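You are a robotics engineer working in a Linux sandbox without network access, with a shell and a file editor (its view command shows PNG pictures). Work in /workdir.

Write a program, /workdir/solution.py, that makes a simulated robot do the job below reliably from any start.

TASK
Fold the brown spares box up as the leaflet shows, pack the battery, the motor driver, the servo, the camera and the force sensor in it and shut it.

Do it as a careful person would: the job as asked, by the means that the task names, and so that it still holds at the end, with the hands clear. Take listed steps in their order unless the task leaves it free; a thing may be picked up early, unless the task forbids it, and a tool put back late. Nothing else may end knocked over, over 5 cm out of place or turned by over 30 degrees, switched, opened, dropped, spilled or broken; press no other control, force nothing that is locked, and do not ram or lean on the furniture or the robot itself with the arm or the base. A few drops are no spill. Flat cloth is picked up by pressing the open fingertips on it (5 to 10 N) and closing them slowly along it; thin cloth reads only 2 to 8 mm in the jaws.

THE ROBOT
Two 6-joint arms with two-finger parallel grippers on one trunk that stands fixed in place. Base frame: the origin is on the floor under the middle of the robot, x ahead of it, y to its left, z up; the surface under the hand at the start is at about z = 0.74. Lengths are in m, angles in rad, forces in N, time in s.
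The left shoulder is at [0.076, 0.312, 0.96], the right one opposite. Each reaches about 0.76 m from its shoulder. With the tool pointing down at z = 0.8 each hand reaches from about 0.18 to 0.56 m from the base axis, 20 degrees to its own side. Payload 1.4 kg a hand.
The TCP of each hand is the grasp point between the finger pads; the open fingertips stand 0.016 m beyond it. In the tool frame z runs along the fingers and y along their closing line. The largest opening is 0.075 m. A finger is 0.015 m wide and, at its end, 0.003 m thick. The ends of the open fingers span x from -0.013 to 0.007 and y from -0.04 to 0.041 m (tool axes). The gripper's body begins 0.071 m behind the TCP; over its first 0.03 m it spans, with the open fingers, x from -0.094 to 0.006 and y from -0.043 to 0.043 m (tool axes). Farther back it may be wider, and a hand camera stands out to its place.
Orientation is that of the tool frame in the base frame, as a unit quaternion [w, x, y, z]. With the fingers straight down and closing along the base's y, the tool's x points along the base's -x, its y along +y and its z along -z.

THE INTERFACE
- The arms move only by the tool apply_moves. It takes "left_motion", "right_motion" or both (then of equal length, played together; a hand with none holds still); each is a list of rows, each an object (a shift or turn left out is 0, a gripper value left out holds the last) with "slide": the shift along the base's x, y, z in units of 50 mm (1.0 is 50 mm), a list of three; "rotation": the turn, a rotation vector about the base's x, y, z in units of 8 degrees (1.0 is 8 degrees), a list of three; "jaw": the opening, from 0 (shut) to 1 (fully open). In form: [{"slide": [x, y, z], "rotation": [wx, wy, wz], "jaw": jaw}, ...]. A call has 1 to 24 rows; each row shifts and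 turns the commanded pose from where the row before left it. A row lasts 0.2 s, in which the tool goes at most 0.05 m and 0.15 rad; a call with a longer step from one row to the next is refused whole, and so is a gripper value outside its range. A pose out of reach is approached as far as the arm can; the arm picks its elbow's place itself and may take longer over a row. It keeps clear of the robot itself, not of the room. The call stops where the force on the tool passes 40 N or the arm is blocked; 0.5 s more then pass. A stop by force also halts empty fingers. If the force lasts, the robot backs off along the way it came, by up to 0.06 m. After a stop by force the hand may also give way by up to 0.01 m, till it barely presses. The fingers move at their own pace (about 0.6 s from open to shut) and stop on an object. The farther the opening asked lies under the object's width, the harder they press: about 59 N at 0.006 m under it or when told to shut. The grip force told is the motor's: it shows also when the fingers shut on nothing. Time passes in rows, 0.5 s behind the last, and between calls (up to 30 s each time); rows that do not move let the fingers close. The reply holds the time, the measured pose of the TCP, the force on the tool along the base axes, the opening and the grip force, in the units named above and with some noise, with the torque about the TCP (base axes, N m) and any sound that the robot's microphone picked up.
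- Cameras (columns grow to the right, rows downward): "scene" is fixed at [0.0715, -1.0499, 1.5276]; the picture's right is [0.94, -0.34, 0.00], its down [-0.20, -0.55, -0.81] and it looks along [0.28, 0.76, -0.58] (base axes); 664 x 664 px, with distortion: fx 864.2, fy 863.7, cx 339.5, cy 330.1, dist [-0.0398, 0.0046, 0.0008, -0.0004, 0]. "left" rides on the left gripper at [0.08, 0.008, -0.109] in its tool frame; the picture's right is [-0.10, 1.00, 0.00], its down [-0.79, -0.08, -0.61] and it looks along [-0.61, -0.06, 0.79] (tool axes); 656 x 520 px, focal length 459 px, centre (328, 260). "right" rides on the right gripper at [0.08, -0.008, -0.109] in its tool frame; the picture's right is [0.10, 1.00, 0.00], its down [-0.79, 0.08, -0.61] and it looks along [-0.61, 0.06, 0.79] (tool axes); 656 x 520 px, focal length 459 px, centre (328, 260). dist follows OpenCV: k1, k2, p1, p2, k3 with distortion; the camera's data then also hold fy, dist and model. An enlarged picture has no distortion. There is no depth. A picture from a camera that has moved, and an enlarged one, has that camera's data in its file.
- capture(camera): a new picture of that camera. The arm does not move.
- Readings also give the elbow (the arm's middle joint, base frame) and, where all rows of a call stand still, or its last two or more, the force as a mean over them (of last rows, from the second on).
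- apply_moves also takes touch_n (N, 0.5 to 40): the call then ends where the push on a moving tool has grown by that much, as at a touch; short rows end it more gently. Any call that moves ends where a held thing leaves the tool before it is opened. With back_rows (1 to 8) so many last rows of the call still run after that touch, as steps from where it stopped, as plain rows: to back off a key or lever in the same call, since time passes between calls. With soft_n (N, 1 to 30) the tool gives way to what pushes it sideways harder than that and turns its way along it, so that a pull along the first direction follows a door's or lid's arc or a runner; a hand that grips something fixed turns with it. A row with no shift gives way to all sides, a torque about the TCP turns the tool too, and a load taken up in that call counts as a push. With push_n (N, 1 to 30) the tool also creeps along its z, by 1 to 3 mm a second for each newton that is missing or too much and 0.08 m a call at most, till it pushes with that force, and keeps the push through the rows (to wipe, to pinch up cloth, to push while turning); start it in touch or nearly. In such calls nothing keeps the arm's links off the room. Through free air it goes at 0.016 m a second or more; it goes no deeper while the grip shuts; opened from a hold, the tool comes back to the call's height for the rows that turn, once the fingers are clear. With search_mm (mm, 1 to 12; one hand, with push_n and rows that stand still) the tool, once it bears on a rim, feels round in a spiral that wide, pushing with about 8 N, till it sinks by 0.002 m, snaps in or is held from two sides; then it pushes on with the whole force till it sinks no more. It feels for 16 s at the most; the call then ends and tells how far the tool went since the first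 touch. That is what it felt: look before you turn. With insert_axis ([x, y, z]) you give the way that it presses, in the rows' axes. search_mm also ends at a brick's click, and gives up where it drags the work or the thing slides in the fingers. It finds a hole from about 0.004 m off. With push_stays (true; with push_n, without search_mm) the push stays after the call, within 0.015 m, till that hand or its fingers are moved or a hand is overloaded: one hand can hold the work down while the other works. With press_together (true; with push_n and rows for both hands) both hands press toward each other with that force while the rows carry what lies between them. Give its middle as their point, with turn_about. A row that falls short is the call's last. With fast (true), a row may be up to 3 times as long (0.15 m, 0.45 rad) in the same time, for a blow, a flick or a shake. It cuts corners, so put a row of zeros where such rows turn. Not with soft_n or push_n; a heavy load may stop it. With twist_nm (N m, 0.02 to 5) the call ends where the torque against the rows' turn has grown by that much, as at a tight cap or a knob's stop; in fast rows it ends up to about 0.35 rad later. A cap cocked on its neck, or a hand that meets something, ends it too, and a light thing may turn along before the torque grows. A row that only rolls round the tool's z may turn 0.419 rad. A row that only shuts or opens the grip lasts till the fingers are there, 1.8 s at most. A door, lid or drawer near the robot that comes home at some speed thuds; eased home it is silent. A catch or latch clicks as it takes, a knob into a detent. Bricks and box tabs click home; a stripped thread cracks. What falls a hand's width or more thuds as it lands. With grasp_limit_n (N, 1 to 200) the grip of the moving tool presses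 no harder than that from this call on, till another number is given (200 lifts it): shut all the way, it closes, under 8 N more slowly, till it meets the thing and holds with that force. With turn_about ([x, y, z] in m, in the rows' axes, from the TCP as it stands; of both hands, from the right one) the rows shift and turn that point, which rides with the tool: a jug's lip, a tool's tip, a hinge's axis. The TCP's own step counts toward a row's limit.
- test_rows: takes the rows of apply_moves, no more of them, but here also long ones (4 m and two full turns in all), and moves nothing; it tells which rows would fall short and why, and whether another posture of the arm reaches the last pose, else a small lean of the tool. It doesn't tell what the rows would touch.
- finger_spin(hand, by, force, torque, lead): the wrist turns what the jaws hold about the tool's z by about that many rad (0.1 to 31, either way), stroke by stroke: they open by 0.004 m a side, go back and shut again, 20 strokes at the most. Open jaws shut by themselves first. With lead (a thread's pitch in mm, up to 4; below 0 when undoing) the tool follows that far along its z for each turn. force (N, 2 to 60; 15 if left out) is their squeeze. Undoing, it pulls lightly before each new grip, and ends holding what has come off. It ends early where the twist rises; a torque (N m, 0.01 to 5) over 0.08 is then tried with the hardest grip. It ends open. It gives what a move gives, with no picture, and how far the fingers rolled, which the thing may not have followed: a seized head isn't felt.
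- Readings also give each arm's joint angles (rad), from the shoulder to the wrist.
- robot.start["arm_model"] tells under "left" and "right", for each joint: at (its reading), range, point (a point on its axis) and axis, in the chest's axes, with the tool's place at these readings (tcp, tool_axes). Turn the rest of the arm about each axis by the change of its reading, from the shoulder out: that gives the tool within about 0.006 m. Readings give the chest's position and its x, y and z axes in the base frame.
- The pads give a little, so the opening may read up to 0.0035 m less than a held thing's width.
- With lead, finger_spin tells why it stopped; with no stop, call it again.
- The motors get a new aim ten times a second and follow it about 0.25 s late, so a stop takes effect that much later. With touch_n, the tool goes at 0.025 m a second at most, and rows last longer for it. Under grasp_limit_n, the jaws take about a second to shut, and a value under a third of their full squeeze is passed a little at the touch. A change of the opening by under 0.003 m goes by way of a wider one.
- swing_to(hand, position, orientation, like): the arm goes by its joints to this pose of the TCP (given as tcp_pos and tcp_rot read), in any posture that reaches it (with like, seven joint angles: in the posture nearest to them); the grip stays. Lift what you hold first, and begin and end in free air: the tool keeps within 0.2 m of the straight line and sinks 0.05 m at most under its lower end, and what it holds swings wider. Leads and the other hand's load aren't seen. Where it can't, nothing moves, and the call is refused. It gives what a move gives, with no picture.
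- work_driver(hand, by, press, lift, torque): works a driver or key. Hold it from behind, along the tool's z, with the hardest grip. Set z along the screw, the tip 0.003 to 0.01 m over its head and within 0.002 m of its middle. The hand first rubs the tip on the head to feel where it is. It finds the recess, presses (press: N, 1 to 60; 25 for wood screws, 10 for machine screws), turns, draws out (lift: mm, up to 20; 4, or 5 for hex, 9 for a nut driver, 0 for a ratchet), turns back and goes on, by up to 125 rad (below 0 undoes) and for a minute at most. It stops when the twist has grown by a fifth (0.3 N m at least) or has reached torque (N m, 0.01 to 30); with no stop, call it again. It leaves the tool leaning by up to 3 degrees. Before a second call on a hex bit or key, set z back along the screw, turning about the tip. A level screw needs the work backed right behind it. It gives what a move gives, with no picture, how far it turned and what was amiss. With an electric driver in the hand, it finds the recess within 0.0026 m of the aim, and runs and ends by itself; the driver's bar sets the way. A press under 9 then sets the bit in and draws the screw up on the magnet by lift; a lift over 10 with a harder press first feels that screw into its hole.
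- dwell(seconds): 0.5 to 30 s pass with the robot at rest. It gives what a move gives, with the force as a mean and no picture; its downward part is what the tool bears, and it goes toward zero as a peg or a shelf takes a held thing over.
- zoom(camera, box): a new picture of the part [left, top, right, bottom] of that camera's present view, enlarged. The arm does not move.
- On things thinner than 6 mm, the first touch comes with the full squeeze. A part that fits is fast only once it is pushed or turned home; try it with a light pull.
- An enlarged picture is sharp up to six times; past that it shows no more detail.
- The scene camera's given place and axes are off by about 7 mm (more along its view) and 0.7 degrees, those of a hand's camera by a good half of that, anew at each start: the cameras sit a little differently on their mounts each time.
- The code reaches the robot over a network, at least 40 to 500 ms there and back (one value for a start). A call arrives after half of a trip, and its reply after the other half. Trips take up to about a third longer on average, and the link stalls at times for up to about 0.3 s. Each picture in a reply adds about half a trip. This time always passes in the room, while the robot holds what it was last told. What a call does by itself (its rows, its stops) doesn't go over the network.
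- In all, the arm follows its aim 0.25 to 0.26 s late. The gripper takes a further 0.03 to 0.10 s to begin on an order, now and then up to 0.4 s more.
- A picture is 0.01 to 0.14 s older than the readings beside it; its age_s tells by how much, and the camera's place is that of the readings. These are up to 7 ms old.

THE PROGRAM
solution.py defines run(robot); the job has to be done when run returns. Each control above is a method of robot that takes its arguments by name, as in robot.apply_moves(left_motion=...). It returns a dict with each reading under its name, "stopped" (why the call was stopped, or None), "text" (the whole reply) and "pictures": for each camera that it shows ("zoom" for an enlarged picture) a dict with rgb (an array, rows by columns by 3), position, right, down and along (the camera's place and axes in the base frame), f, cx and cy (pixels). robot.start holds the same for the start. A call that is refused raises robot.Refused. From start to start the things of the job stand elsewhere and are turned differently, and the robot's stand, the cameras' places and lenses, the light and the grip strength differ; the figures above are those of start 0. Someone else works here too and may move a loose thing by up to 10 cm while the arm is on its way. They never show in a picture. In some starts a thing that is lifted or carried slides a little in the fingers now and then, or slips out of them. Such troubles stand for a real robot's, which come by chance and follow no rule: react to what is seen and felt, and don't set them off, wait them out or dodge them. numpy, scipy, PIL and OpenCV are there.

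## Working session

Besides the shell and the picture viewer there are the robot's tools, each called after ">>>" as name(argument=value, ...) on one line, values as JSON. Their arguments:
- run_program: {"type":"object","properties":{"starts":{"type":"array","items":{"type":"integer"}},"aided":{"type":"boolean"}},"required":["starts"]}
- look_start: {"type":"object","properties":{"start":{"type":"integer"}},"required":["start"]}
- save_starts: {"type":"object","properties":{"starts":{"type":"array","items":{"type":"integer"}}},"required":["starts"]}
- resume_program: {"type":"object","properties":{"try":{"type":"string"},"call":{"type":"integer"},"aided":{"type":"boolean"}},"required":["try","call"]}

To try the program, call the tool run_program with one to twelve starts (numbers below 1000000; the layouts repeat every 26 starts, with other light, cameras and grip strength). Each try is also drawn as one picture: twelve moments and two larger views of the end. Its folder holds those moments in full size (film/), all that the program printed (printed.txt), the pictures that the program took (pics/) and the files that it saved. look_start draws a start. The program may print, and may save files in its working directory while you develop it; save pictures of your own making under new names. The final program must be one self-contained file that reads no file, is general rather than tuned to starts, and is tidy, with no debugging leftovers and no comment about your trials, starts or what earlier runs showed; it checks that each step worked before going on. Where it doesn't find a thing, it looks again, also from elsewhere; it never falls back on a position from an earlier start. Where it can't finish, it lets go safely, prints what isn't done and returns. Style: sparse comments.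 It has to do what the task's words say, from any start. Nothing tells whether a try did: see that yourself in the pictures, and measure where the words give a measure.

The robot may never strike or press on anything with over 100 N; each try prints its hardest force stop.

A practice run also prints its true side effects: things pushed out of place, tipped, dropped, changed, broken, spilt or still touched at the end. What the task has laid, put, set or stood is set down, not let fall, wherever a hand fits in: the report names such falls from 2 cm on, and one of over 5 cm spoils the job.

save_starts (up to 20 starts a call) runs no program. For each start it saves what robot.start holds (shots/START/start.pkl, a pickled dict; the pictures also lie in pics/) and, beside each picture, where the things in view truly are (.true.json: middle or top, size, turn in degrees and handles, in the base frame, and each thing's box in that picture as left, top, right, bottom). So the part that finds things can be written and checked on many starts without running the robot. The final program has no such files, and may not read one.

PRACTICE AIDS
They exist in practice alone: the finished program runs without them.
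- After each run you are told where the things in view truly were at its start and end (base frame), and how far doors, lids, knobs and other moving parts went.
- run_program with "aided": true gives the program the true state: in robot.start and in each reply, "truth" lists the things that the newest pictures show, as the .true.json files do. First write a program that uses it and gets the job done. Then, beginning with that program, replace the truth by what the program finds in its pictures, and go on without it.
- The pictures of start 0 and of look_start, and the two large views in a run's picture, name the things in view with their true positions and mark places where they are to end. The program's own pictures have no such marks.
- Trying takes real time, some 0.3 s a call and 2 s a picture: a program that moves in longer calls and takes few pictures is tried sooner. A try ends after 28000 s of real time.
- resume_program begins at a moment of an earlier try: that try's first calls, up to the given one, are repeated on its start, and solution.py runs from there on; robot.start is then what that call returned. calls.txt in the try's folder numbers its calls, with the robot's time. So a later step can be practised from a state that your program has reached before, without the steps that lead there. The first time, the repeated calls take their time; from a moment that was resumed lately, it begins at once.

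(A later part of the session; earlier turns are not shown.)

```bash
cd /workdir; ./lg 044_start7
```

```text
#1 t2 l 270,300,955 d -3,0,0 F 2,-0,1 w75.2 r 270,-300,955 d 0,2,0 F 3,-0,1 w74.9 | box 429,-3,4
#4 t6 l 370,300,955 d 0,2,1 F -4,1,-2 w75.2 r 370,-300,955 d -1,0,1 F -4,-1,-1 w74.9 | box 429,-3,4
#7 t10 l 360,220,830 d -1,-0,1 F -0,0,2 w75.2 r 360,-80,830 d 0,-0,2 F -1,-2,-1 w74.9 | box 429,-3,4
#10 t14 l 420,191,860 d 1,-1,1 F -0,0,0 w52.2 r 420,-109,860 d 0,-1,-0 F 4,2,0 w52.0 | box 429,-3,4
#13 t20 l 420,249,850 d 1,0,-1 F 3,-1,-1 w75.1 r 420,-51,850 d -0,-1,1 F -2,-3,-0 w74.9 | box 429,-3,4
#16 t29 r -168,-360,200 d 1,1,-1 F -2,1,-2 w74.9 | box 429,-3,4
#17 t32 l 0,60,43 d 1,-0,-0 F -3,3,0 w75.1 | box 429,-3,4
  #18 fit 69/77 box 431,2,5.7 cam 0,-0,-0,1,2,0
#19 t35 l 0,60,3 d -1,2,-1 F -2,2,9 w75.0 | box 429,-3,4
#20 t36 l -37,92,3 d 20,-16,0 F 5,-5,15 w74.8 | box 416,7,3
#21 t38 l -39,89,3 d 21,-14,0 F 5,-4,14 w74.8 | box 399,20,2
#22 t38 l -26,77,3 d 20,-12,0 F 4,-4,14 w74.8 | box 394,24,2
#23 t41 l -0,60,93 d 0,0,-2 F 0,0,-2 w74.9 | box 393,25,2
  #24 fit 105/107 box 395,30,4.1 cam 0,-0,-1,2,4,-0
pry right side left 0 2.0 38
#25 t46 l 107,0,29 d -18,15,-23 F 1,-1,9 w74.9 LIM-10 | box 393,25,2 rbe=2
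  #26 fit 52/70 box 399,32,4.2 cam -0,-0,-0,4,-9,0
#27 t48 l 107,-0,2 d -8,7,-2 F -4,-0,25 w74.3 | box 398,23,2
#28 t50 l 107,-0,1 d 0,7,-3 F 1,-1,23 w53.7 | box 397,23,2
#29 t52 l 101,0,14 d -6,9,-3 F -8,0,26 w38.0 | box 399,23,2
#30 t55 l 107,-0,36 d 1,-1,1 F -7,5,-0 w75.3 | box 392,23,1
#30 t55 | box 392,23,1
  #31 fit 128/141 box 398,30,3.3 cam 0,-0,-1,5,-2,-0 rs=0~1(0)
pry right side left 50 3.0 38
#32 t57 l 107,50,29 d -0,-2,-1 F 5,-3,-1 w75.3 | box 392,23,1
  #33 fit 71/81 box 399,30,3.3 cam -0,0,-1,4,-1,-0
#34 t60 l 107,50,2 d -3,0,-5 F 0,-3,19 w74.6 | box 392,23,1
#35 t61 l 107,50,2 d -5,1,-7 F -1,-2,24 w74.6 | box 392,23,1
#36 t62 l 107,50,1 d -5,1,-7 F 4,-4,26 w63.2 | box 392,23,1
#37 t64 l 99,50,16 d -12,5,-11 F -8,-2,28 w38.7 | box 396,24,1 rs=9
#38 t67 l 107,50,36 d -0,0,1 F -6,4,0 w75.1 | box 392,24,1
#38 t67 | box 392,24,1
  #39 fit 78/89 box 398,32,3.3 cam 0,-0,-2,4,1,0 rs=7~4(9)
pry right side left 50 3.0 38
#40 t69 l 107,50,29 d 0,-1,1 F -6,3,-1 w75.1 | box 392,24,1
  #41 fit 73/85 box 398,32,3.4 cam -0,-0,-2,4,-1,0 rs=3~4(9)
#42 t71 l 107,50,2 d -4,2,-5 F -4,1,19 w74.6 | box 392,24,1
#43 t72 l 107,50,2 d -4,3,-7 F -2,-2,23 w74.6 | box 392,24,1
#44 t74 l 107,50,1 d -5,2,-7 F 4,-3,23 w65.3 | box 393,24,1
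#45 t76 l 99,50,17 d -4,5,-6 F -3,-1,24 w47.4 | box 388,24,1 rs=54
#46 t79 l 107,50,36 d -0,1,-1 F -7,4,1 w74.9 | box 376,25,0 rs=28
#46 t79 | box 376,25,0
  #47 fit 61/76 box 383,30,2.5 cam 0,-0,-0,0,-3,1 rs=26~2(28)
pry left side left 0 0.0 38
#48 t82 l -107,0,29 d -2,-0,0 F 2,-3,-1 w74.9 | box 376,25,0
  #49 fit 80/80 box 381,31,2.3 cam -0,-0,-3,6,-0,-0
#50 t84 l -107,0,2 d -4,0,-3 F 2,-3,19 w74.6 | box 376,25,0
#51 t85 l -107,0,2 d -5,2,-4 F 2,-2,22 w74.7 | box 376,25,0
#52 t86 l -107,0,1 d -3,1,-3 F -2,0,23 w65.0 | box 375,25,0
#53 t88 l -99,0,17 d 1,0,-4 F 5,-5,21 w42.3 | box 374,25,0 ls=21
#54 t91 l -107,0,36 d -2,-0,-2 F 2,-2,-2 w75.0 | box 375,25,0
#54 t91 | box 375,25,0
  #55 fit 83/85 box 380,31,2.2 cam 0,-0,-2,8,-1,-0 ls=20~1(21)
hold 6 119 0.065 5.5 False
#56 t95 l 0,165,43 d -1,-1,-1 F 0,-0,-1 w75.0 | box 375,25,0
  #57 fit 58/58 box 379,32,2.4 cam 0,-0,-0,2,3,-0
#58 t98 l 0,165,3 d -2,-1,-2 F 0,0,19 w74.9 | box 375,25,0
#60 t107 r 45,-50,23 d -20,-15,-17 F -5,-3,6 w29.9 | box 375,25,0 rs=24
#61 t108 r 45,-50,23 d -22,-17,-19 F -1,-4,16 w29.8 | box 375,25,0
#63 t113 r 91,-50,84 d -1,-0,-1 F 3,-0,-1 w74.9 | box 375,25,0
  #64 fit 61/82 box 376,33,2.3 cam -0,-0,0,2,3,0 rs=87~8(24) rfe=6~10(0) rbe=-15~10(1)
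  #64 fit 61/82 box 376,33,2.3 cam -0,-0,0,2,2,0 rs=87~8(24) rfe=6~10(0) rbe=-15~10(1)
  #64 fit 60/81 box 376,33,2.3 cam -0,-0,0,2,3,0 rs=87~10(24) rfe=6~10(0) rbe=-15~10(1) ls=20~10
#65 t117 r 31,36,96 d -0,-1,-0 F 2,2,0 w74.9 | box 375,25,0
  #66 fit 61/105 box 379,34,2.1 cam -0,0,-1,-1,1,0 rs=64~1(24) rfe=-1~6 rbe=-4~2(1)
  #66 fit 40/95 box 415,34,1.9 cam 0,-0,0,0,-0,-0 rs=107~8(24) rfe=10~3 rbe=2~2(1)
  #66 fit 61/105 box 379,34,2.1 cam -0,0,-1,-1,1,0 rs=64~1(24) rfe=-1~6 rbe=-4~2(1) ls=20~10(21)
hold 7 117 0.065 5.5 True
#67 t123 r 44,-50,20 d -15,-14,-16 F 3,-1,10 w29.9 | box 375,25,0
#68 t124 r 44,-50,20 d -18,-15,-18 F 3,-2,19 w29.9 | box 375,25,0
#70 t130 r 92,-50,84 d -2,-0,-1 F 6,2,-0 w74.8 | box 375,25,0
  #71 fit 66/89 box 376,33,2.3 cam 0,0,0,1,3,-0 rs=86~1(24) rfe=-15~10(0) rbe=-15~10(1)
  #71 fit 66/89 box 376,33,2.3 cam 0,0,0,1,3,-0 rs=86~1(24) rfe=-15~10(0) rbe=-15~10(1)
  #71 fit 66/89 box 376,33,2.3 cam 0,0,0,1,3,-0 rs=86~1(24) rfe=-15~10(0) rbe=-15~10(1) ls=20~10
#72 t134 r 30,36,96 d 1,1,1 F -0,-1,-0 w74.8 | box 375,25,0
  #73 fit 59/104 box 379,34,2.1 cam 0,0,-1,-1,1,0 rs=64~1(24) rfe=3~6 rbe=-4~2(1)
  #73 fit 40/97 box 418,34,1.9 cam 0,-0,0,-0,-0,-0 rs=110~8(24) rfe=9~3 rbe=2~2(1)
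  #73 fit 59/105 box 379,34,2.0 cam 0,0,-1,-1,0,0 rs=63~1(24) rfe=-4~6 rbe=-4~2(1) ls=20~10(21)
hold 7 118 0.065 5.5 True
#74 t140 r 43,-50,18 d -15,-16,-15 F 0,-4,14 w30.0 | box 375,25,0
#75 t141 r 43,-50,18 d -17,-18,-17 F 2,-3,22 w30.0 | box 375,25,0
#77 t149 r 91,-50,84 d -1,-1,-2 F 5,2,-0 w74.7 | box 375,25,0
  #78 fit 60/82 box 376,33,2.3 cam 0,0,0,1,3,-0 rs=84~8(24) rfe=9~10(0) rbe=-15~10(1)
  #78 fit 60/82 box 376,33,2.3 cam 0,0,0,1,3,-0 rs=84~8(24) rfe=9~10(0) rbe=-15~10(1)
  #78 fit 49/82 box 376,33,2.3 cam -0,0,0,1,2,-0 rs=87~4(24) rfe=6~4(0) rbe=-15~10(1) ls=20~10
#79 t154 r -117,4,131 d 0,1,2 F -1,-2,-1 w74.7 | box 375,25,0
  #80 fit 206/241 box 380,33,2.4 cam -0,0,-3,-9,2,0 rs=85~1 rfe=-14~9 rbe=-12~7(1)
hold 9 115 0.065 5.5 True
#82 t161 r 42,-50,16 d -14,-15,-15 F 3,-2,17 w29.9 | box 375,25,0
#83 t162 r 42,-50,16 d -17,-16,-17 F 1,-2,22 w29.8 | box 375,25,0
#85 t170 r 91,-50,84 d -0,0,0 F 4,1,-0 w74.8 | box 375,25,0
  #86 fit 64/88 box 377,33,2.3 cam -0,0,0,1,2,-0 rs=85~2(24) rfe=-15~10(0) rbe=-15~10(1)
  #86 fit 64/88 box 377,33,2.3 cam -0,0,0,1,2,-0 rs=85~1(24) rfe=-15~10(0) rbe=-15~10(1)
  #86 fit 64/88 box 377,33,2.3 cam -0,0,0,1,2,-0 rs=85~1(24) rfe=-15~10(0) rbe=-15~10(1) ls=19~10
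#87 t175 r -117,5,131 d -0,0,-0 F -2,-3,-1 w74.8 | box 375,25,0
  #88 fit 207/240 box 380,34,2.4 cam -0,0,-3,-8,2,0 rs=84~1 rfe=-12~9 rbe=-13~7(1)
hold 9 116 0.065 5.5 True
#90 t182 r 41,-50,13 d -13,-15,-13 F 2,-4,19 w29.7 | box 375,25,0
#91 t183 r 41,-50,13 d -17,-16,-16 F 2,-4,26 w29.6 | box 375,25,0
#93 t192 r 91,-50,84 d 0,-2,-1 F 6,2,-2 w74.9 | box 375,25,0
  #94 fit 58/72 box 377,33,2.2 cam -0,0,0,2,2,0 rs=91~2(24) rfe=2~1(0) rbe=-15~10(1)
  #94 fit 58/72 box 377,33,2.2 cam -0,0,0,2,2,0 rs=91~2(24) rfe=2~1(0) rbe=-15~10(1)
  #94 fit 62/85 box 377,33,2.2 cam -0,0,0,1,2,0 rs=86~2(24) rfe=-15~10(0) rbe=-15~10(1) ls=19~10
#95 t196 r 27,36,96 d -1,-2,1 F 4,3,-0 w74.9 | box 375,25,0
  #96 fit 66/106 box 379,34,2.2 cam -0,-0,-2,-2,1,-0 rs=65~1(24) rfe=3~6 rbe=-5~2(1)
  #96 fit 66/106 box 379,34,2.2 cam -0,-0,-2,-2,1,-0 rs=65~1(24) rfe=3~6 rbe=-5~2(1)
  #96 fit 66/106 box 379,34,2.1 cam -0,-0,-2,-2,1,-0 rs=65~1(24) rfe=3~6 rbe=-5~2(1) ls=19~10(21)
Traceback (most recent call last):
  File "solution.py", line 1319, in run
    try: _run(R)
         ~~~~^^^
  File "solution.py", line 1244, in run
    b.fold_tray();b.fold_lid()
    ~~~~~~~~~~~^^
  File "solution.py", line 1218, in fold_tray
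    self.stand_up(name, 85, 150, 19)
    ~~~~~~~~~~~~~^^^^^^^^^^^^^^^^^^^
  File "solution.py", line 1211, in stand_up
    self.insist(f"the {name} would not stay up", lambda: self.measured(name) > least, step)
    ~~~~~~~~~~~^^^^^^^^^^^^^^^^^^^^^^^^^^^^^^^^^^^^^^^^^^^^^^^^^^^^^^^^^^^^^^^^^^^^^^^^^^^^
  File "solution.py", line 913, in insist
    raise Failed(complaint)
<run_path>.Failed: the right side would not stay up
```

```bash
cd /workdir && ls . src exp tools && wc -l src/* && cat src/a_geom.py src/b_view.py
```

```text
.:
__pycache__
exp
lg
mk
pics
py
runs
shots
solution.py
src
start0
tools
v

exp:
arm1.py
base0.py
e1.py
e2.py
e3.py
e4.py
e5.py
e6.py
e7.py
e8.py
e9.py
f1.py
f2.py
f3.py
f4.py
h1.py
old_g_fold.txt
p1.py
rec.py
s1.py

src:
a_geom.py
b_view.py
c_box.py
d_arm.py
e_bench.py
g_fold.py

tools:
cal0.py
dev.py
dry.py
fits.py
flat.py
lay.py
mont.py
show.sh
top.py
util.py
  120 src/a_geom.py
   83 src/b_view.py
  290 src/c_box.py
  254 src/d_arm.py
  208 src/e_bench.py
  285 src/g_fold.py
 1240 total
"""Folds the brown spares box, packs the five parts in it and shuts it."""
import itertools
import re

import cv2
import numpy as np
from scipy.optimize import least_squares

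TABLE = 0.74
CARD = 0.003
ROW = 0.2


class Failed(Exception):
    pass


# Frames: 4 x 4 matrices, angles in degrees, mm() takes millimetres.

def unit(v):
    v = np.asarray(v, float)
    return v / (np.linalg.norm(v, axis=-1, keepdims=True) + 1e-12)


def dot(a, b):
    return np.sum(a * b, axis=-1)


def sind(deg):
    return np.sin(np.radians(deg))


def cosd(deg):
    return np.cos(np.radians(deg))


def atand(y, x):
    return np.degrees(np.arctan2(y, x))


def wrap(deg, period=360):
    return (deg + period / 2) % period - period / 2


def expm(w):
    return cv2.Rodrigues(np.array(w, float))[0]


def logm(R):
    v = np.array([R[2, 1] - R[1, 2], R[0, 2] - R[2, 0], R[1, 0] - R[0, 1]]) / 2
    s, c = np.linalg.norm(v), (np.trace(R) - 1) / 2
    if s < 1e-6:
        return v if c > 0 else cv2.Rodrigues(np.ascontiguousarray(R))[0].ravel()
    return v * np.arctan2(s, c) / s


def frame(R=None, p=(0, 0, 0)):
    T = np.eye(4)
    if R is not None:
        T[:3, :3] = R
    T[:3, 3] = p
    return T


def shift(x=0.0, y=0.0, z=0.0):
    return frame(None, (x, y, z))


def mm(x=0.0, y=0.0, z=0.0):
    return frame(None, (x / 1000, y / 1000, z / 1000))


def turn(axis, deg):
    c, s = cosd(deg), sind(deg)
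    i, j = (axis + 1) % 3, (axis + 2) % 3
    T = np.eye(4)
    T[i, i], T[i, j], T[j, i], T[j, j] = c, -s, s, c
    return T


def rx(deg):
    return turn(0, deg)


def ry(deg):
    return turn(1, deg)


def rz(deg):
    return turn(2, deg)


def inv(T):
    return frame(T[:3, :3].T, -T[:3, :3].T @ T[:3, 3])


def apply(T, points):
    return np.asarray(points, float) @ T[:3, :3].T + T[:3, 3]


def gap(A, B):
    return np.r_[B[:3, 3] - A[:3, 3], logm(B[:3, :3] @ A[:3, :3].T)]


def nudged(T, step):
    return frame(expm(step[3:]) @ T[:3, :3], T[:3, 3] + step[:3])


def blend(A, B, s):
    return nudged(A, s * gap(A, B))


def heading(T):
    return atand(T[1, 0], T[0, 0])


def on_table(x, y, yaw=0.0):
    return shift(x, y, TABLE) @ rz(yaw)


# Pictures

FINGER = np.array([(7, 0, 1), (7, 3, 1), (-6, 0, 1), (-6, 3, 1), (7, 22, -55), (7, 22, -95), (7, 0, -95), (-62, 0, -95)])


def sample(image, uv):
    flat = (np.reshape(uv, (len(uv), -1, 2)) - 0.5).astype(np.float32)
    return cv2.remap(image, flat, None, cv2.INTER_LINEAR).reshape(np.shape(uv)[:-1] + image.shape[2:])


def blur(image, sigma):
    return cv2.GaussianBlur(image.astype(np.float32), (0, 0), sigma)


def grow(mask, radius):
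    disc = cv2.getStructuringElement(cv2.MORPH_ELLIPSE, (2 * abs(radius) + 1,) * 2)
    return (cv2.dilate if radius > 0 else cv2.erode)(mask.astype(np.uint8), disc) > 0


class View:
    """A white-balanced picture with its camera's pose and the part of it that the fingers leave free."""

    def __init__(self, picture):
        rgb = np.ascontiguousarray(picture["rgb"], np.uint8)
        self.focal = np.array([picture["f"], picture.get("fy", picture["f"])], float)
        self.centre = np.array([picture["cx"], picture["cy"]], float)
        if picture.get("dist") is not None:
            lens = np.r_[np.c_[np.diag(self.focal), self.centre], [[0, 0, 1]]]
            rgb = cv2.undistort(rgb, lens, np.array(picture["dist"], float))
        u, _, v = np.linalg.svd(np.c_[picture["right"], picture["down"], picture["along"]])
        self.pose = frame(u @ v, picture["position"])
        rgb = blur(rgb, 0.8) + 1
        level = rgb.mean(2)
        grey = (np.ptp(rgb, axis=2) < 0.2 * level) & (level > 70) & (level < 245)
        cast = np.median(rgb[grey] / level[grey, None], axis=0) if grey.sum() > 2000 else 1
        self.rgb = (rgb / cast).astype(np.float32)
        red, green, blue = np.moveaxis(self.rgb, 2, 0)
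        self.level = self.rgb.mean(2)
        self.warmth = red - blue
        self.hue = (green - blue) / np.maximum(self.warmth, 1)
        self.tint = self.warmth / self.level
        self.brown = (self.tint > 0.25) & (self.tint < 0.95) & (self.hue > 0.35) & (self.hue < 0.76) & (self.warmth > 14)
        self.free = np.zeros(level.shape, bool)
        self.free[3:-3, 3:-3] = True

    def project(self, points):
        p = apply(inv(self.pose), points)
        return self.centre + self.focal * p[..., :2] / np.maximum(p[..., 2:], 0.005)

    def on_plane(self, uv, z):
        rays = np.insert((uv - self.centre) / self.focal, 2, 1, axis=-1) @ self.pose[:3, :3].T
        return self.pose[:3, 3] + rays * (z - self.pose[2, 3]) / np.minimum(rays[..., 2:], -0.05)

    def shows(self, uv):
        return sample(self.free.astype(np.float32), uv) > 0.99

    def outline(self, points, hull=True):
        corners = np.clip((self.project(points) - 0.5) * 8, -1e6, 1e6).astype(np.int32)
        return cv2.fillPoly(np.zeros(self.free.shape, np.uint8), [cv2.convexHull(corners) if hull else corners], 1, shift=3) > 0

    def hide_hand(self, tip, opening):
        for side in (1, -1):
            finger = (FINGER + (0, opening / 2, 0)) * (1, side, 1) / 1000
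            self.free &= ~grow(self.outline(apply(tip, finger)), 5)
        body = np.array(list(itertools.product((-95, 12), (-90, 90), (-80, -120)))) / 1000
        self.free &= ~self.outline(apply(tip, body))

    def fingertip(self, guess):
        """Pixel of the fingertip near the guess, or None where its ground is not plain and light."""
        left, top = int(guess[0]) - 45, int(guess[1]) - 45
        red = cv2.resize(self.rgb[top:top + 100, left:left + 90, 0], None, fx=4, fy=4, interpolation=cv2.INTER_CUBIC)
        dark, light = np.percentile(red[-40:], 10), np.percentile(red[:160], 30)
        _, parts = cv2.connectedComponents((red < (dark + light) / 2).astype(np.uint8))
        if light < 1.6 * dark or not parts[-1].any():
            return None
        finger = parts == np.argmax(np.bincount(parts[-1])[1:]) + 1
        widths = finger.sum(1) / 4
        row = np.argmax(widths >= 2.5)
        if not 4 < row < 315 or not 23 < widths[row + 80] < 33 or not 8 < widths[row + 24] < 16:
            return None
        return np.array([left + (np.nonzero(finger[row:row + 8])[1].mean() + 0.5) / 4, top + row / 4])
```

```bash
cd /workdir && cat src/c_box.py
```

```text
# The blank, in mm from the middle of its base, y toward the lid.

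class Panel:
    def __init__(self, name, parent, hinge, facing, outline):
        self.name, self.parent = name, parent
        self.hinge = mm(*hinge) @ rz(facing)
        self.outline = np.array(outline, float)
        if cv2.contourArea(self.outline.astype(np.float32), oriented=True) < 0:
            self.outline = self.outline[::-1]
        self.width = ((self.outline - hinge) @ self.hinge[:2, 0]).max()


def symmetric(*half):
    return list(half) + [(-x, y) for x, y in half[::-1]]


def cut_blank():
    panels = [
        Panel("base", None, (0, 0), 0, symmetric((91.5, -86.5), (91.5, 86.5))),
        Panel("front wall", "base", (0, -86.5), -90, symmetric((93, -134.5), (93, -92), (91.5, -86.5))),
        Panel("wall top", "front wall", (0, -134.5), -90, symmetric((89, -141.4), (89, -134.5))),
        Panel("inner wall", "wall top", (0, -141.4), -90,
              symmetric((33, -187.5), (35, -190.5), (67, -190.5), (68.5, -187.5), (86.3, -187.5), (89, -141.4))),
        Panel("back wall", "base", (0, 86.5), 90, symmetric((91.5, 86.5), (91.5, 134.5))),
        Panel("lid", "back wall", (0, 134.5), 90, symmetric((87.3, 134.5), (87.3, 297.7))),
        Panel("flap", "lid", (0, 297.7), 90, symmetric((82, 297.7), (70.5, 337.5))),
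    ]
    for side, s in (("right", 1), ("left", -1)):
        for name, parent, (x, y), facing, outline in (
            ("side", "base", (91.5, 0), 90 - 90 * s, [(91.5, -83.3), (139.5, -83.3), (139.5, 83.3), (91.5, 83.3)]),
            ("front ear", f"{side} side", (116, -83.3), -90,
             [(95, -83.3), (95, -143.3), (128, -143.3), (137.6, -123.7), (137.6, -83.3)]),
            ("back ear", f"{side} side", (116, 83.3), 90,
             [(95, 83.3), (137.6, 83.3), (137.6, 119), (128, 138.5), (95, 138.5)]),
            ("wing", "lid", (87.3, 230), 90 - 90 * s,
             [(87.3, 141), (95, 142.3), (102, 147.5), (110, 157), (118, 168), (127, 185), (127, 275.5), (87.3, 291)]),
        ):
            panels.append(Panel(f"{side} {name}", parent, (s * x, y), facing, np.array(outline) * (s, 1)))
    return {panel.name: panel for panel in panels}


PANELS = cut_blank()
NAMES = list(PANELS)
SLOTS = [np.array([(x, -82.6), (x, -77.6), (x + 37, -77.6), (x + 37, -82.6)]) for x in (-69, 32)]
SHEET_CORNER, SHEET_SCALE = np.array([-150, -200]), 4


def draw_sheet():
    sheet = np.full((550 * SHEET_SCALE, 300 * SHEET_SCALE), 255, np.uint8)
    for number, outline in [*enumerate(panel.outline for panel in PANELS.values()), *((255, slot) for slot in SLOTS)]:
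        corners = np.round(((outline - SHEET_CORNER) * SHEET_SCALE - 0.5) * 8).astype(np.int32)
        cv2.fillPoly(sheet, [corners], number, shift=3)
    return sheet


SHEET = draw_sheet()


def panel_at(flat):
    cell = np.clip((flat[..., :2] * 1000 - SHEET_CORNER) * SHEET_SCALE, 0, np.array(SHEET.shape[::-1]) - 1).astype(int)
    return SHEET[cell[..., 1], cell[..., 0]]


def trace_rims():
    rows = []
    for number, outline in [*enumerate(panel.outline for panel in PANELS.values()), *((0, slot) for slot in SLOTS)]:
        for a, b in zip(outline, np.roll(outline, -1, axis=0)):
            count = int(np.linalg.norm(b - a) / 4.5)
            dx, dy = unit(b - a)
            rows += [(number, *(a + (b - a) * (i + 0.5) / count) / 1000, 0, dy, -dx, 0) for i in range(count)]
    rows = np.array(rows)
    return rows[:, 0].astype(int), rows[:, 1:4], rows[:, 4:]


def chain(name):
    return chain(PANELS[name].parent) + [name] if PANELS[name].parent else []


RIM_PANEL, RIM, RIM_OUT = trace_rims()
RIM_CUT = panel_at(RIM + 0.0008 * RIM_OUT) == 255
CARRIES = np.array([[hinge in chain(name) for hinge in NAMES] for name in NAMES])
GRID = np.array([(x, y, 0) for x in range(-135, 136, 10) for y in range(-185, 336, 10)]) / 1000
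GRID = GRID[panel_at(GRID) < 255]


class Box:
    """Pose and crease angles of the blank, kept up to date by fitting its edges to pictures."""

    def __init__(self, pose):
        self.pose = pose
        self.angle = dict.fromkeys(NAMES, 0.0)
        self.doubt = dict.fromkeys(NAMES, 0.1)
        self.unseen = set()

    def expect(self, name, angle, doubt):
        self.angle[name], self.doubt[name] = angle, doubt
        self.unseen.add(name)

    def middle(self, name):
        return apply(self.frame(name), np.r_[PANELS[name].outline.mean(0) / 1000, 0])

    def frames(self, changed=()):
        angle = {**self.angle, **dict(changed)}
        frames = {None: self.pose @ shift(z=CARD / 2)}
        for name, panel in PANELS.items():
            frames[name] = frames[panel.parent] @ panel.hinge @ ry(-angle[name]) @ inv(panel.hinge)
        return np.array([frames[name] for name in NAMES])

    def frame(self, name, changed=()):
        return self.frames(changed)[NAMES.index(name)]

    def hinge(self, name):
        """Frame on a crease: x toward the unfolded panel, z to the side that it folds to."""
        return self.frame(PANELS[name].parent) @ PANELS[name].hinge

    def cloud(self, changed=(), without=()):
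        flat, owner = np.r_[GRID, RIM[::2]], np.r_[panel_at(GRID), RIM_PANEL[::2]]
        T = self.frames(changed)[owner]
        points = np.einsum("nij,nj->ni", T[:, :3, :3], flat) + T[:, :3, 3]
        return points[~np.isin(owner, [NAMES.index(name) for name in without])]

    def edges(self, view, changed=(), among=None):
        """Edge points that the view should show: panel, point, pixel, normal, width of the cut face, card behind."""
        frames, eye = self.frames(changed), view.pose[:3, 3]
        index = np.arange(len(RIM)) if among is None else np.flatnonzero(among[RIM_PANEL])
        owner, T = RIM_PANEL[index], frames[RIM_PANEL[index]]
        middle = np.einsum("nij,nj->ni", T[:, :3, :3], RIM[index]) + T[:, :3, 3]
        out, face = np.einsum("nij,nj->ni", T[:, :3, :3], RIM_OUT[index]), T[:, :3, 2]
        sight = unit(eye - middle)
        along = np.cross(face, out)
        across = unit(np.cross(along, sight))
        across *= np.sign(dot(across, out))[:, None]
        lift = CARD / 2 * np.where(RIM_CUT[index, None], face * np.sign(dot(face, sight))[:, None], across)
        point = middle + lift
        uv = view.project(point)
        normal = unit((view.project(point + 0.001 * along) - uv)[:, ::-1] * (1, -1))
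        normal *= np.sign(dot(normal, view.project(point + 0.001 * across) - uv))[:, None]
        band = np.maximum(dot(view.project(middle - lift) - uv, normal), 0) * RIM_CUT[index]
        beyond = middle + across * (np.abs(dot(lift, across)) + 0.001)[:, None]
        hidden, backed = np.zeros((2, len(index)), bool)
        for number, panel in enumerate(frames):
            source, targets = apply(inv(panel), eye), apply(inv(panel), [point, beyond])
            reach = source[2] / (source[2] - targets[..., 2:] + 1e-12)
            hit = (panel_at(source + reach * (targets - source)) == number) & (owner != number) & (reach[..., 0] > 0)
            hidden |= hit[0] & (reach[0, :, 0] < 1)
            backed |= hit[1]
        plain = ~backed | (band > 1.0)
        keep = ~hidden & plain & (np.abs(dot(face, sight)) > 0.04) & view.shows(uv) & view.shows(uv + normal * (band[:, None] + 3))
        return [values[keep] for values in (owner, point, uv, normal, band, backed)]

    @staticmethod
    def contrast(view, uv, normal, band, backed, reach):
        """How much each place along each normal looks like the edge of card, with its dark cut face."""
        steps = np.arange(-reach, reach + 1)[None, :, None, None]
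        beside = np.linspace(-6, 6, 5)[None, None, :, None] * (normal[:, ::-1] * (1, -1))[:, None, None]

        def warmth(offset):
            place = uv[:, None, None] + (steps + np.reshape(offset, (-1, 1, 1, 1))) * normal[:, None, None]
            return sample(view.warmth, place + beside).mean(2)

        inside = warmth(-1.5)
        drop = 0.6 * (inside - warmth(1.5)) + np.where(backed, -0.5, 0.4)[:, None] * (warmth(band - 1.5) - warmth(band + 1.5))
        shown = view.shows(uv[:, None] + steps[..., 0] * normal[:, None])
        return shown * drop / (np.maximum(inside, 0) + 15)

    def search_pose(self, view, spread, swing):
        sure = CARRIES @ np.array([self.doubt[name] for name in NAMES]) < 4
        _, point, _, normal, _, backed = self.edges(view, among=sure)
        if (~backed).sum() < 10:
            return
        card = blur(view.brown & view.free, 4) / (blur(view.free, 4) + 1e-3)
        slope = np.dstack(np.gradient(card)[::-1]) * view.free[..., None]
        steps = np.arange(-int(spread / 0.003), int(spread / 0.003) + 1) * 0.003
        moves = np.array([(x, y, 0) for x in steps for y in steps])
        best = (0, self.pose)
        for yaw in np.arange(-int(swing / 1.5), int(swing / 1.5) + 1) * 1.5:
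            turned = apply(self.pose @ rz(yaw) @ inv(self.pose), point[~backed])
            score = -dot(sample(slope, view.project(turned + moves[:, None])), normal[~backed]).sum(1)
            score *= 1 - 0.1 * dot(moves, moves) / spread ** 2 - 0.1 * (yaw / swing) ** 2
            if score.max() > best[0]:
                best = (score.max(), shift(*moves[score.argmax()]) @ self.pose @ rz(yaw))
        self.pose = best[1]

    def search_angle(self, view, name):
        tried = self.angle[name] + np.arange(-3 * self.doubt[name], 3 * self.doubt[name], 1.5)
        scores = []
        for angle in tried:
            _, _, *edge = self.edges(view, {name: angle}, CARRIES[:, NAMES.index(name)])
            seen = np.minimum(self.contrast(view, *edge, 3).max(1), 0.3) - 0.12 if len(edge[0]) else np.zeros(1)
            scores.append(seen.sum() - 0.05 * ((angle - self.angle[name]) / self.doubt[name]) ** 2)
        self.angle[name] = tried[np.argmax(scores)]

    def fit(self, view, spread=0.02, swing=6, camera=(0.002, 0.4), reaches=(12, 8, 5, 4, 3, 3)):
        """Fits box and camera to the view. Returns, for each panel, how many edge points were due and found."""
        if spread > 0.004:
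            self.search_pose(view, spread, swing)
        doubts = np.array([self.doubt[name] for name in NAMES])
        sigma = np.r_[[camera[0]] * 3, np.radians([camera[1]] * 3), spread, spread, np.radians(np.r_[swing, doubts])]
        moved = np.zeros(len(sigma))
        if doubts.max() > 2.5:
            self.refine(view, sigma, moved, reaches[:3], CARRIES @ doubts < 4)
            for name in NAMES:
                if self.doubt[name] > 2.5:
                    self.search_angle(view, name)
        due, found, view.covariance = self.refine(view, sigma, moved, reaches)
        for name, doubt in zip(NAMES, np.degrees(np.sqrt(np.diag(view.covariance)[9:]))):
            self.doubt[name] = min(self.doubt[name], max(doubt, 1.0))
        return due, found

    def silhouette(self, view):
        shape = np.zeros(view.free.shape, bool)
        for panel, T in zip(PANELS.values(), self.frames()):
            for z in (-CARD / 2, CARD / 2):
                shape |= view.outline(apply(T, np.insert(panel.outline / 1000, 2, z, axis=1)), hull=False)
        return shape

    def track(self, view, spread, swing):
        """Fits to the view, searching more widely if need be. Returns whether the fit is to be believed."""
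        before, tries = (self.pose, view.pose, dict(self.angle), dict(self.doubt)), []
        _, patches = cv2.connectedComponents(grow(view.brown, -2).astype(np.uint8))
        for reach, turning, floor in ((spread, swing, 0), (max(spread, 0.05), max(swing, 12), 0), (0.03, 8, 10)):
            self.pose, view.pose, self.angle = before[0], before[1], dict(before[2])
            self.doubt = {name: max(doubt, floor * (doubt > 0.5)) for name, doubt in before[3].items()}
            due, found = self.fit(view, reach, turning)
            shape, bare = self.silhouette(view), (np.abs(view.tint) < 0.12) & (view.level > 100)
            wrong = grow(view.free & np.where(shape, bare, (patches > 0) & np.isin(patches, patches[shape])), -3).sum() / 4000
            score = found.sum() / (due.sum() + 5) - min(wrong, 0.2)
            view.score = score, wrong
            seen = found @ CARRIES >= np.maximum(5, 0.45 * due @ CARRIES)
            tries.append((score - 0.03 * len(tries), seen, self.pose, view.pose, self.angle, self.doubt))
            if score > 0.68:
                break
        score, seen, *state = max(tries, key=lambda entry: entry[0])
        self.pose, view.pose, self.angle, self.doubt = state if score > 0.5 else before
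        for name, shown in zip(NAMES, seen & (score > 0.5)):
            if shown:
                self.unseen.discard(name)
            else:
                self.angle[name], self.doubt[name] = before[2][name], before[3][name]
        return score > 0.5

    def refine(self, view, sigma, moved, reaches, among=None):
        due, found, weight = np.zeros(len(NAMES)), np.zeros(len(NAMES)), np.diag(sigma ** -2.0)
        for reach in reaches:
            owner, point, uv, normal, band, backed = self.edges(view, among=among)
            if len(owner) < 8:
                break
            contrast = self.contrast(view, uv, normal, band, backed, reach + 1)
            steps = np.arange(-reach, reach + 1)
            peak = np.argmax(contrast[:, 1:-1] * (1 - 0.4 * (steps / reach) ** 2), axis=1)
            before, top, after = (contrast[np.arange(len(peak)), peak + i] for i in range(3))
            miss = steps[peak] + np.clip((after - before) / (2 * np.maximum(2 * top - before - after, 1e-3)), -1, 1)
            trust = 0.5 * np.clip(top / 0.15 - 0.7, 0, 1) / (1 + (miss / (0.45 * reach)) ** 2) ** 2
            pull = np.stack([dot(view.project(point + 1e-4 * axis) - uv, normal) for axis in np.eye(3)], axis=1) / 1e-4
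            hinges = self.frames() @ np.array([panel.hinge for panel in PANELS.values()])
            folds = -dot(np.cross(point[:, None] - hinges[:, :3, 3], pull[:, None]), hinges[:, :3, 1]) * CARRIES[owner]
            J = np.c_[-pull, -np.cross(point - view.pose[:3, 3], pull),
                      pull[:, :2], np.cross(point - self.pose[:3, 3], pull)[:, 2], folds]
            weight = J.T @ (trust[:, None] * J) + np.diag(sigma ** -2.0)
            step = np.linalg.solve(weight, J.T @ (trust * miss) - moved / sigma ** 2)
            moved += step
            view.pose = nudged(view.pose, step[:6])
            self.pose = shift(*step[6:8]) @ self.pose @ rz(np.degrees(step[8]))
            for name, change in zip(NAMES, np.degrees(step[9:])):
                self.angle[name] += change
            due = np.bincount(owner, minlength=len(NAMES))
            found = np.bincount(owner[(top > 0.13) & (np.abs(miss) < 2)], minlength=len(NAMES))
        return due, found, np.linalg.inv(weight)


def find_blank(views):
    """Rough pose of the flat blank from the brown in the views, and how well it fits."""
    cell, half = 0.005, 75
    ground = np.stack(np.meshgrid(np.arange(-0.2, 1.15, cell), np.arange(-0.8, 0.8, cell), [TABLE + CARD]), axis=-1)[:, :, 0]
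    votes = np.zeros(ground.shape[:2], np.float32)
    for view in views:
        bare = ~view.brown & (view.level > 90)
        votes += sample((view.free * (view.brown - 0.6 * bare)).astype(np.float32), view.project(ground))
    votes = np.clip(votes, -0.8, 1)
    steps = np.arange(-half, half + 1) * cell
    patch = np.stack(np.meshgrid(steps, steps, [0]), axis=-1)[:, :, 0]
    best = (-1, None)
    for yaw in range(-180, 180, 3):
        shape = (panel_at(apply(rz(-yaw), patch)) < 255).astype(np.float32)
        _, score, _, (column, row) = cv2.minMaxLoc(cv2.matchTemplate(votes, shape / shape.sum(), cv2.TM_CCORR))
        if score > best[0]:
            best = (score, on_table(*ground[row + half, column + half, :2], yaw))
    return best
```

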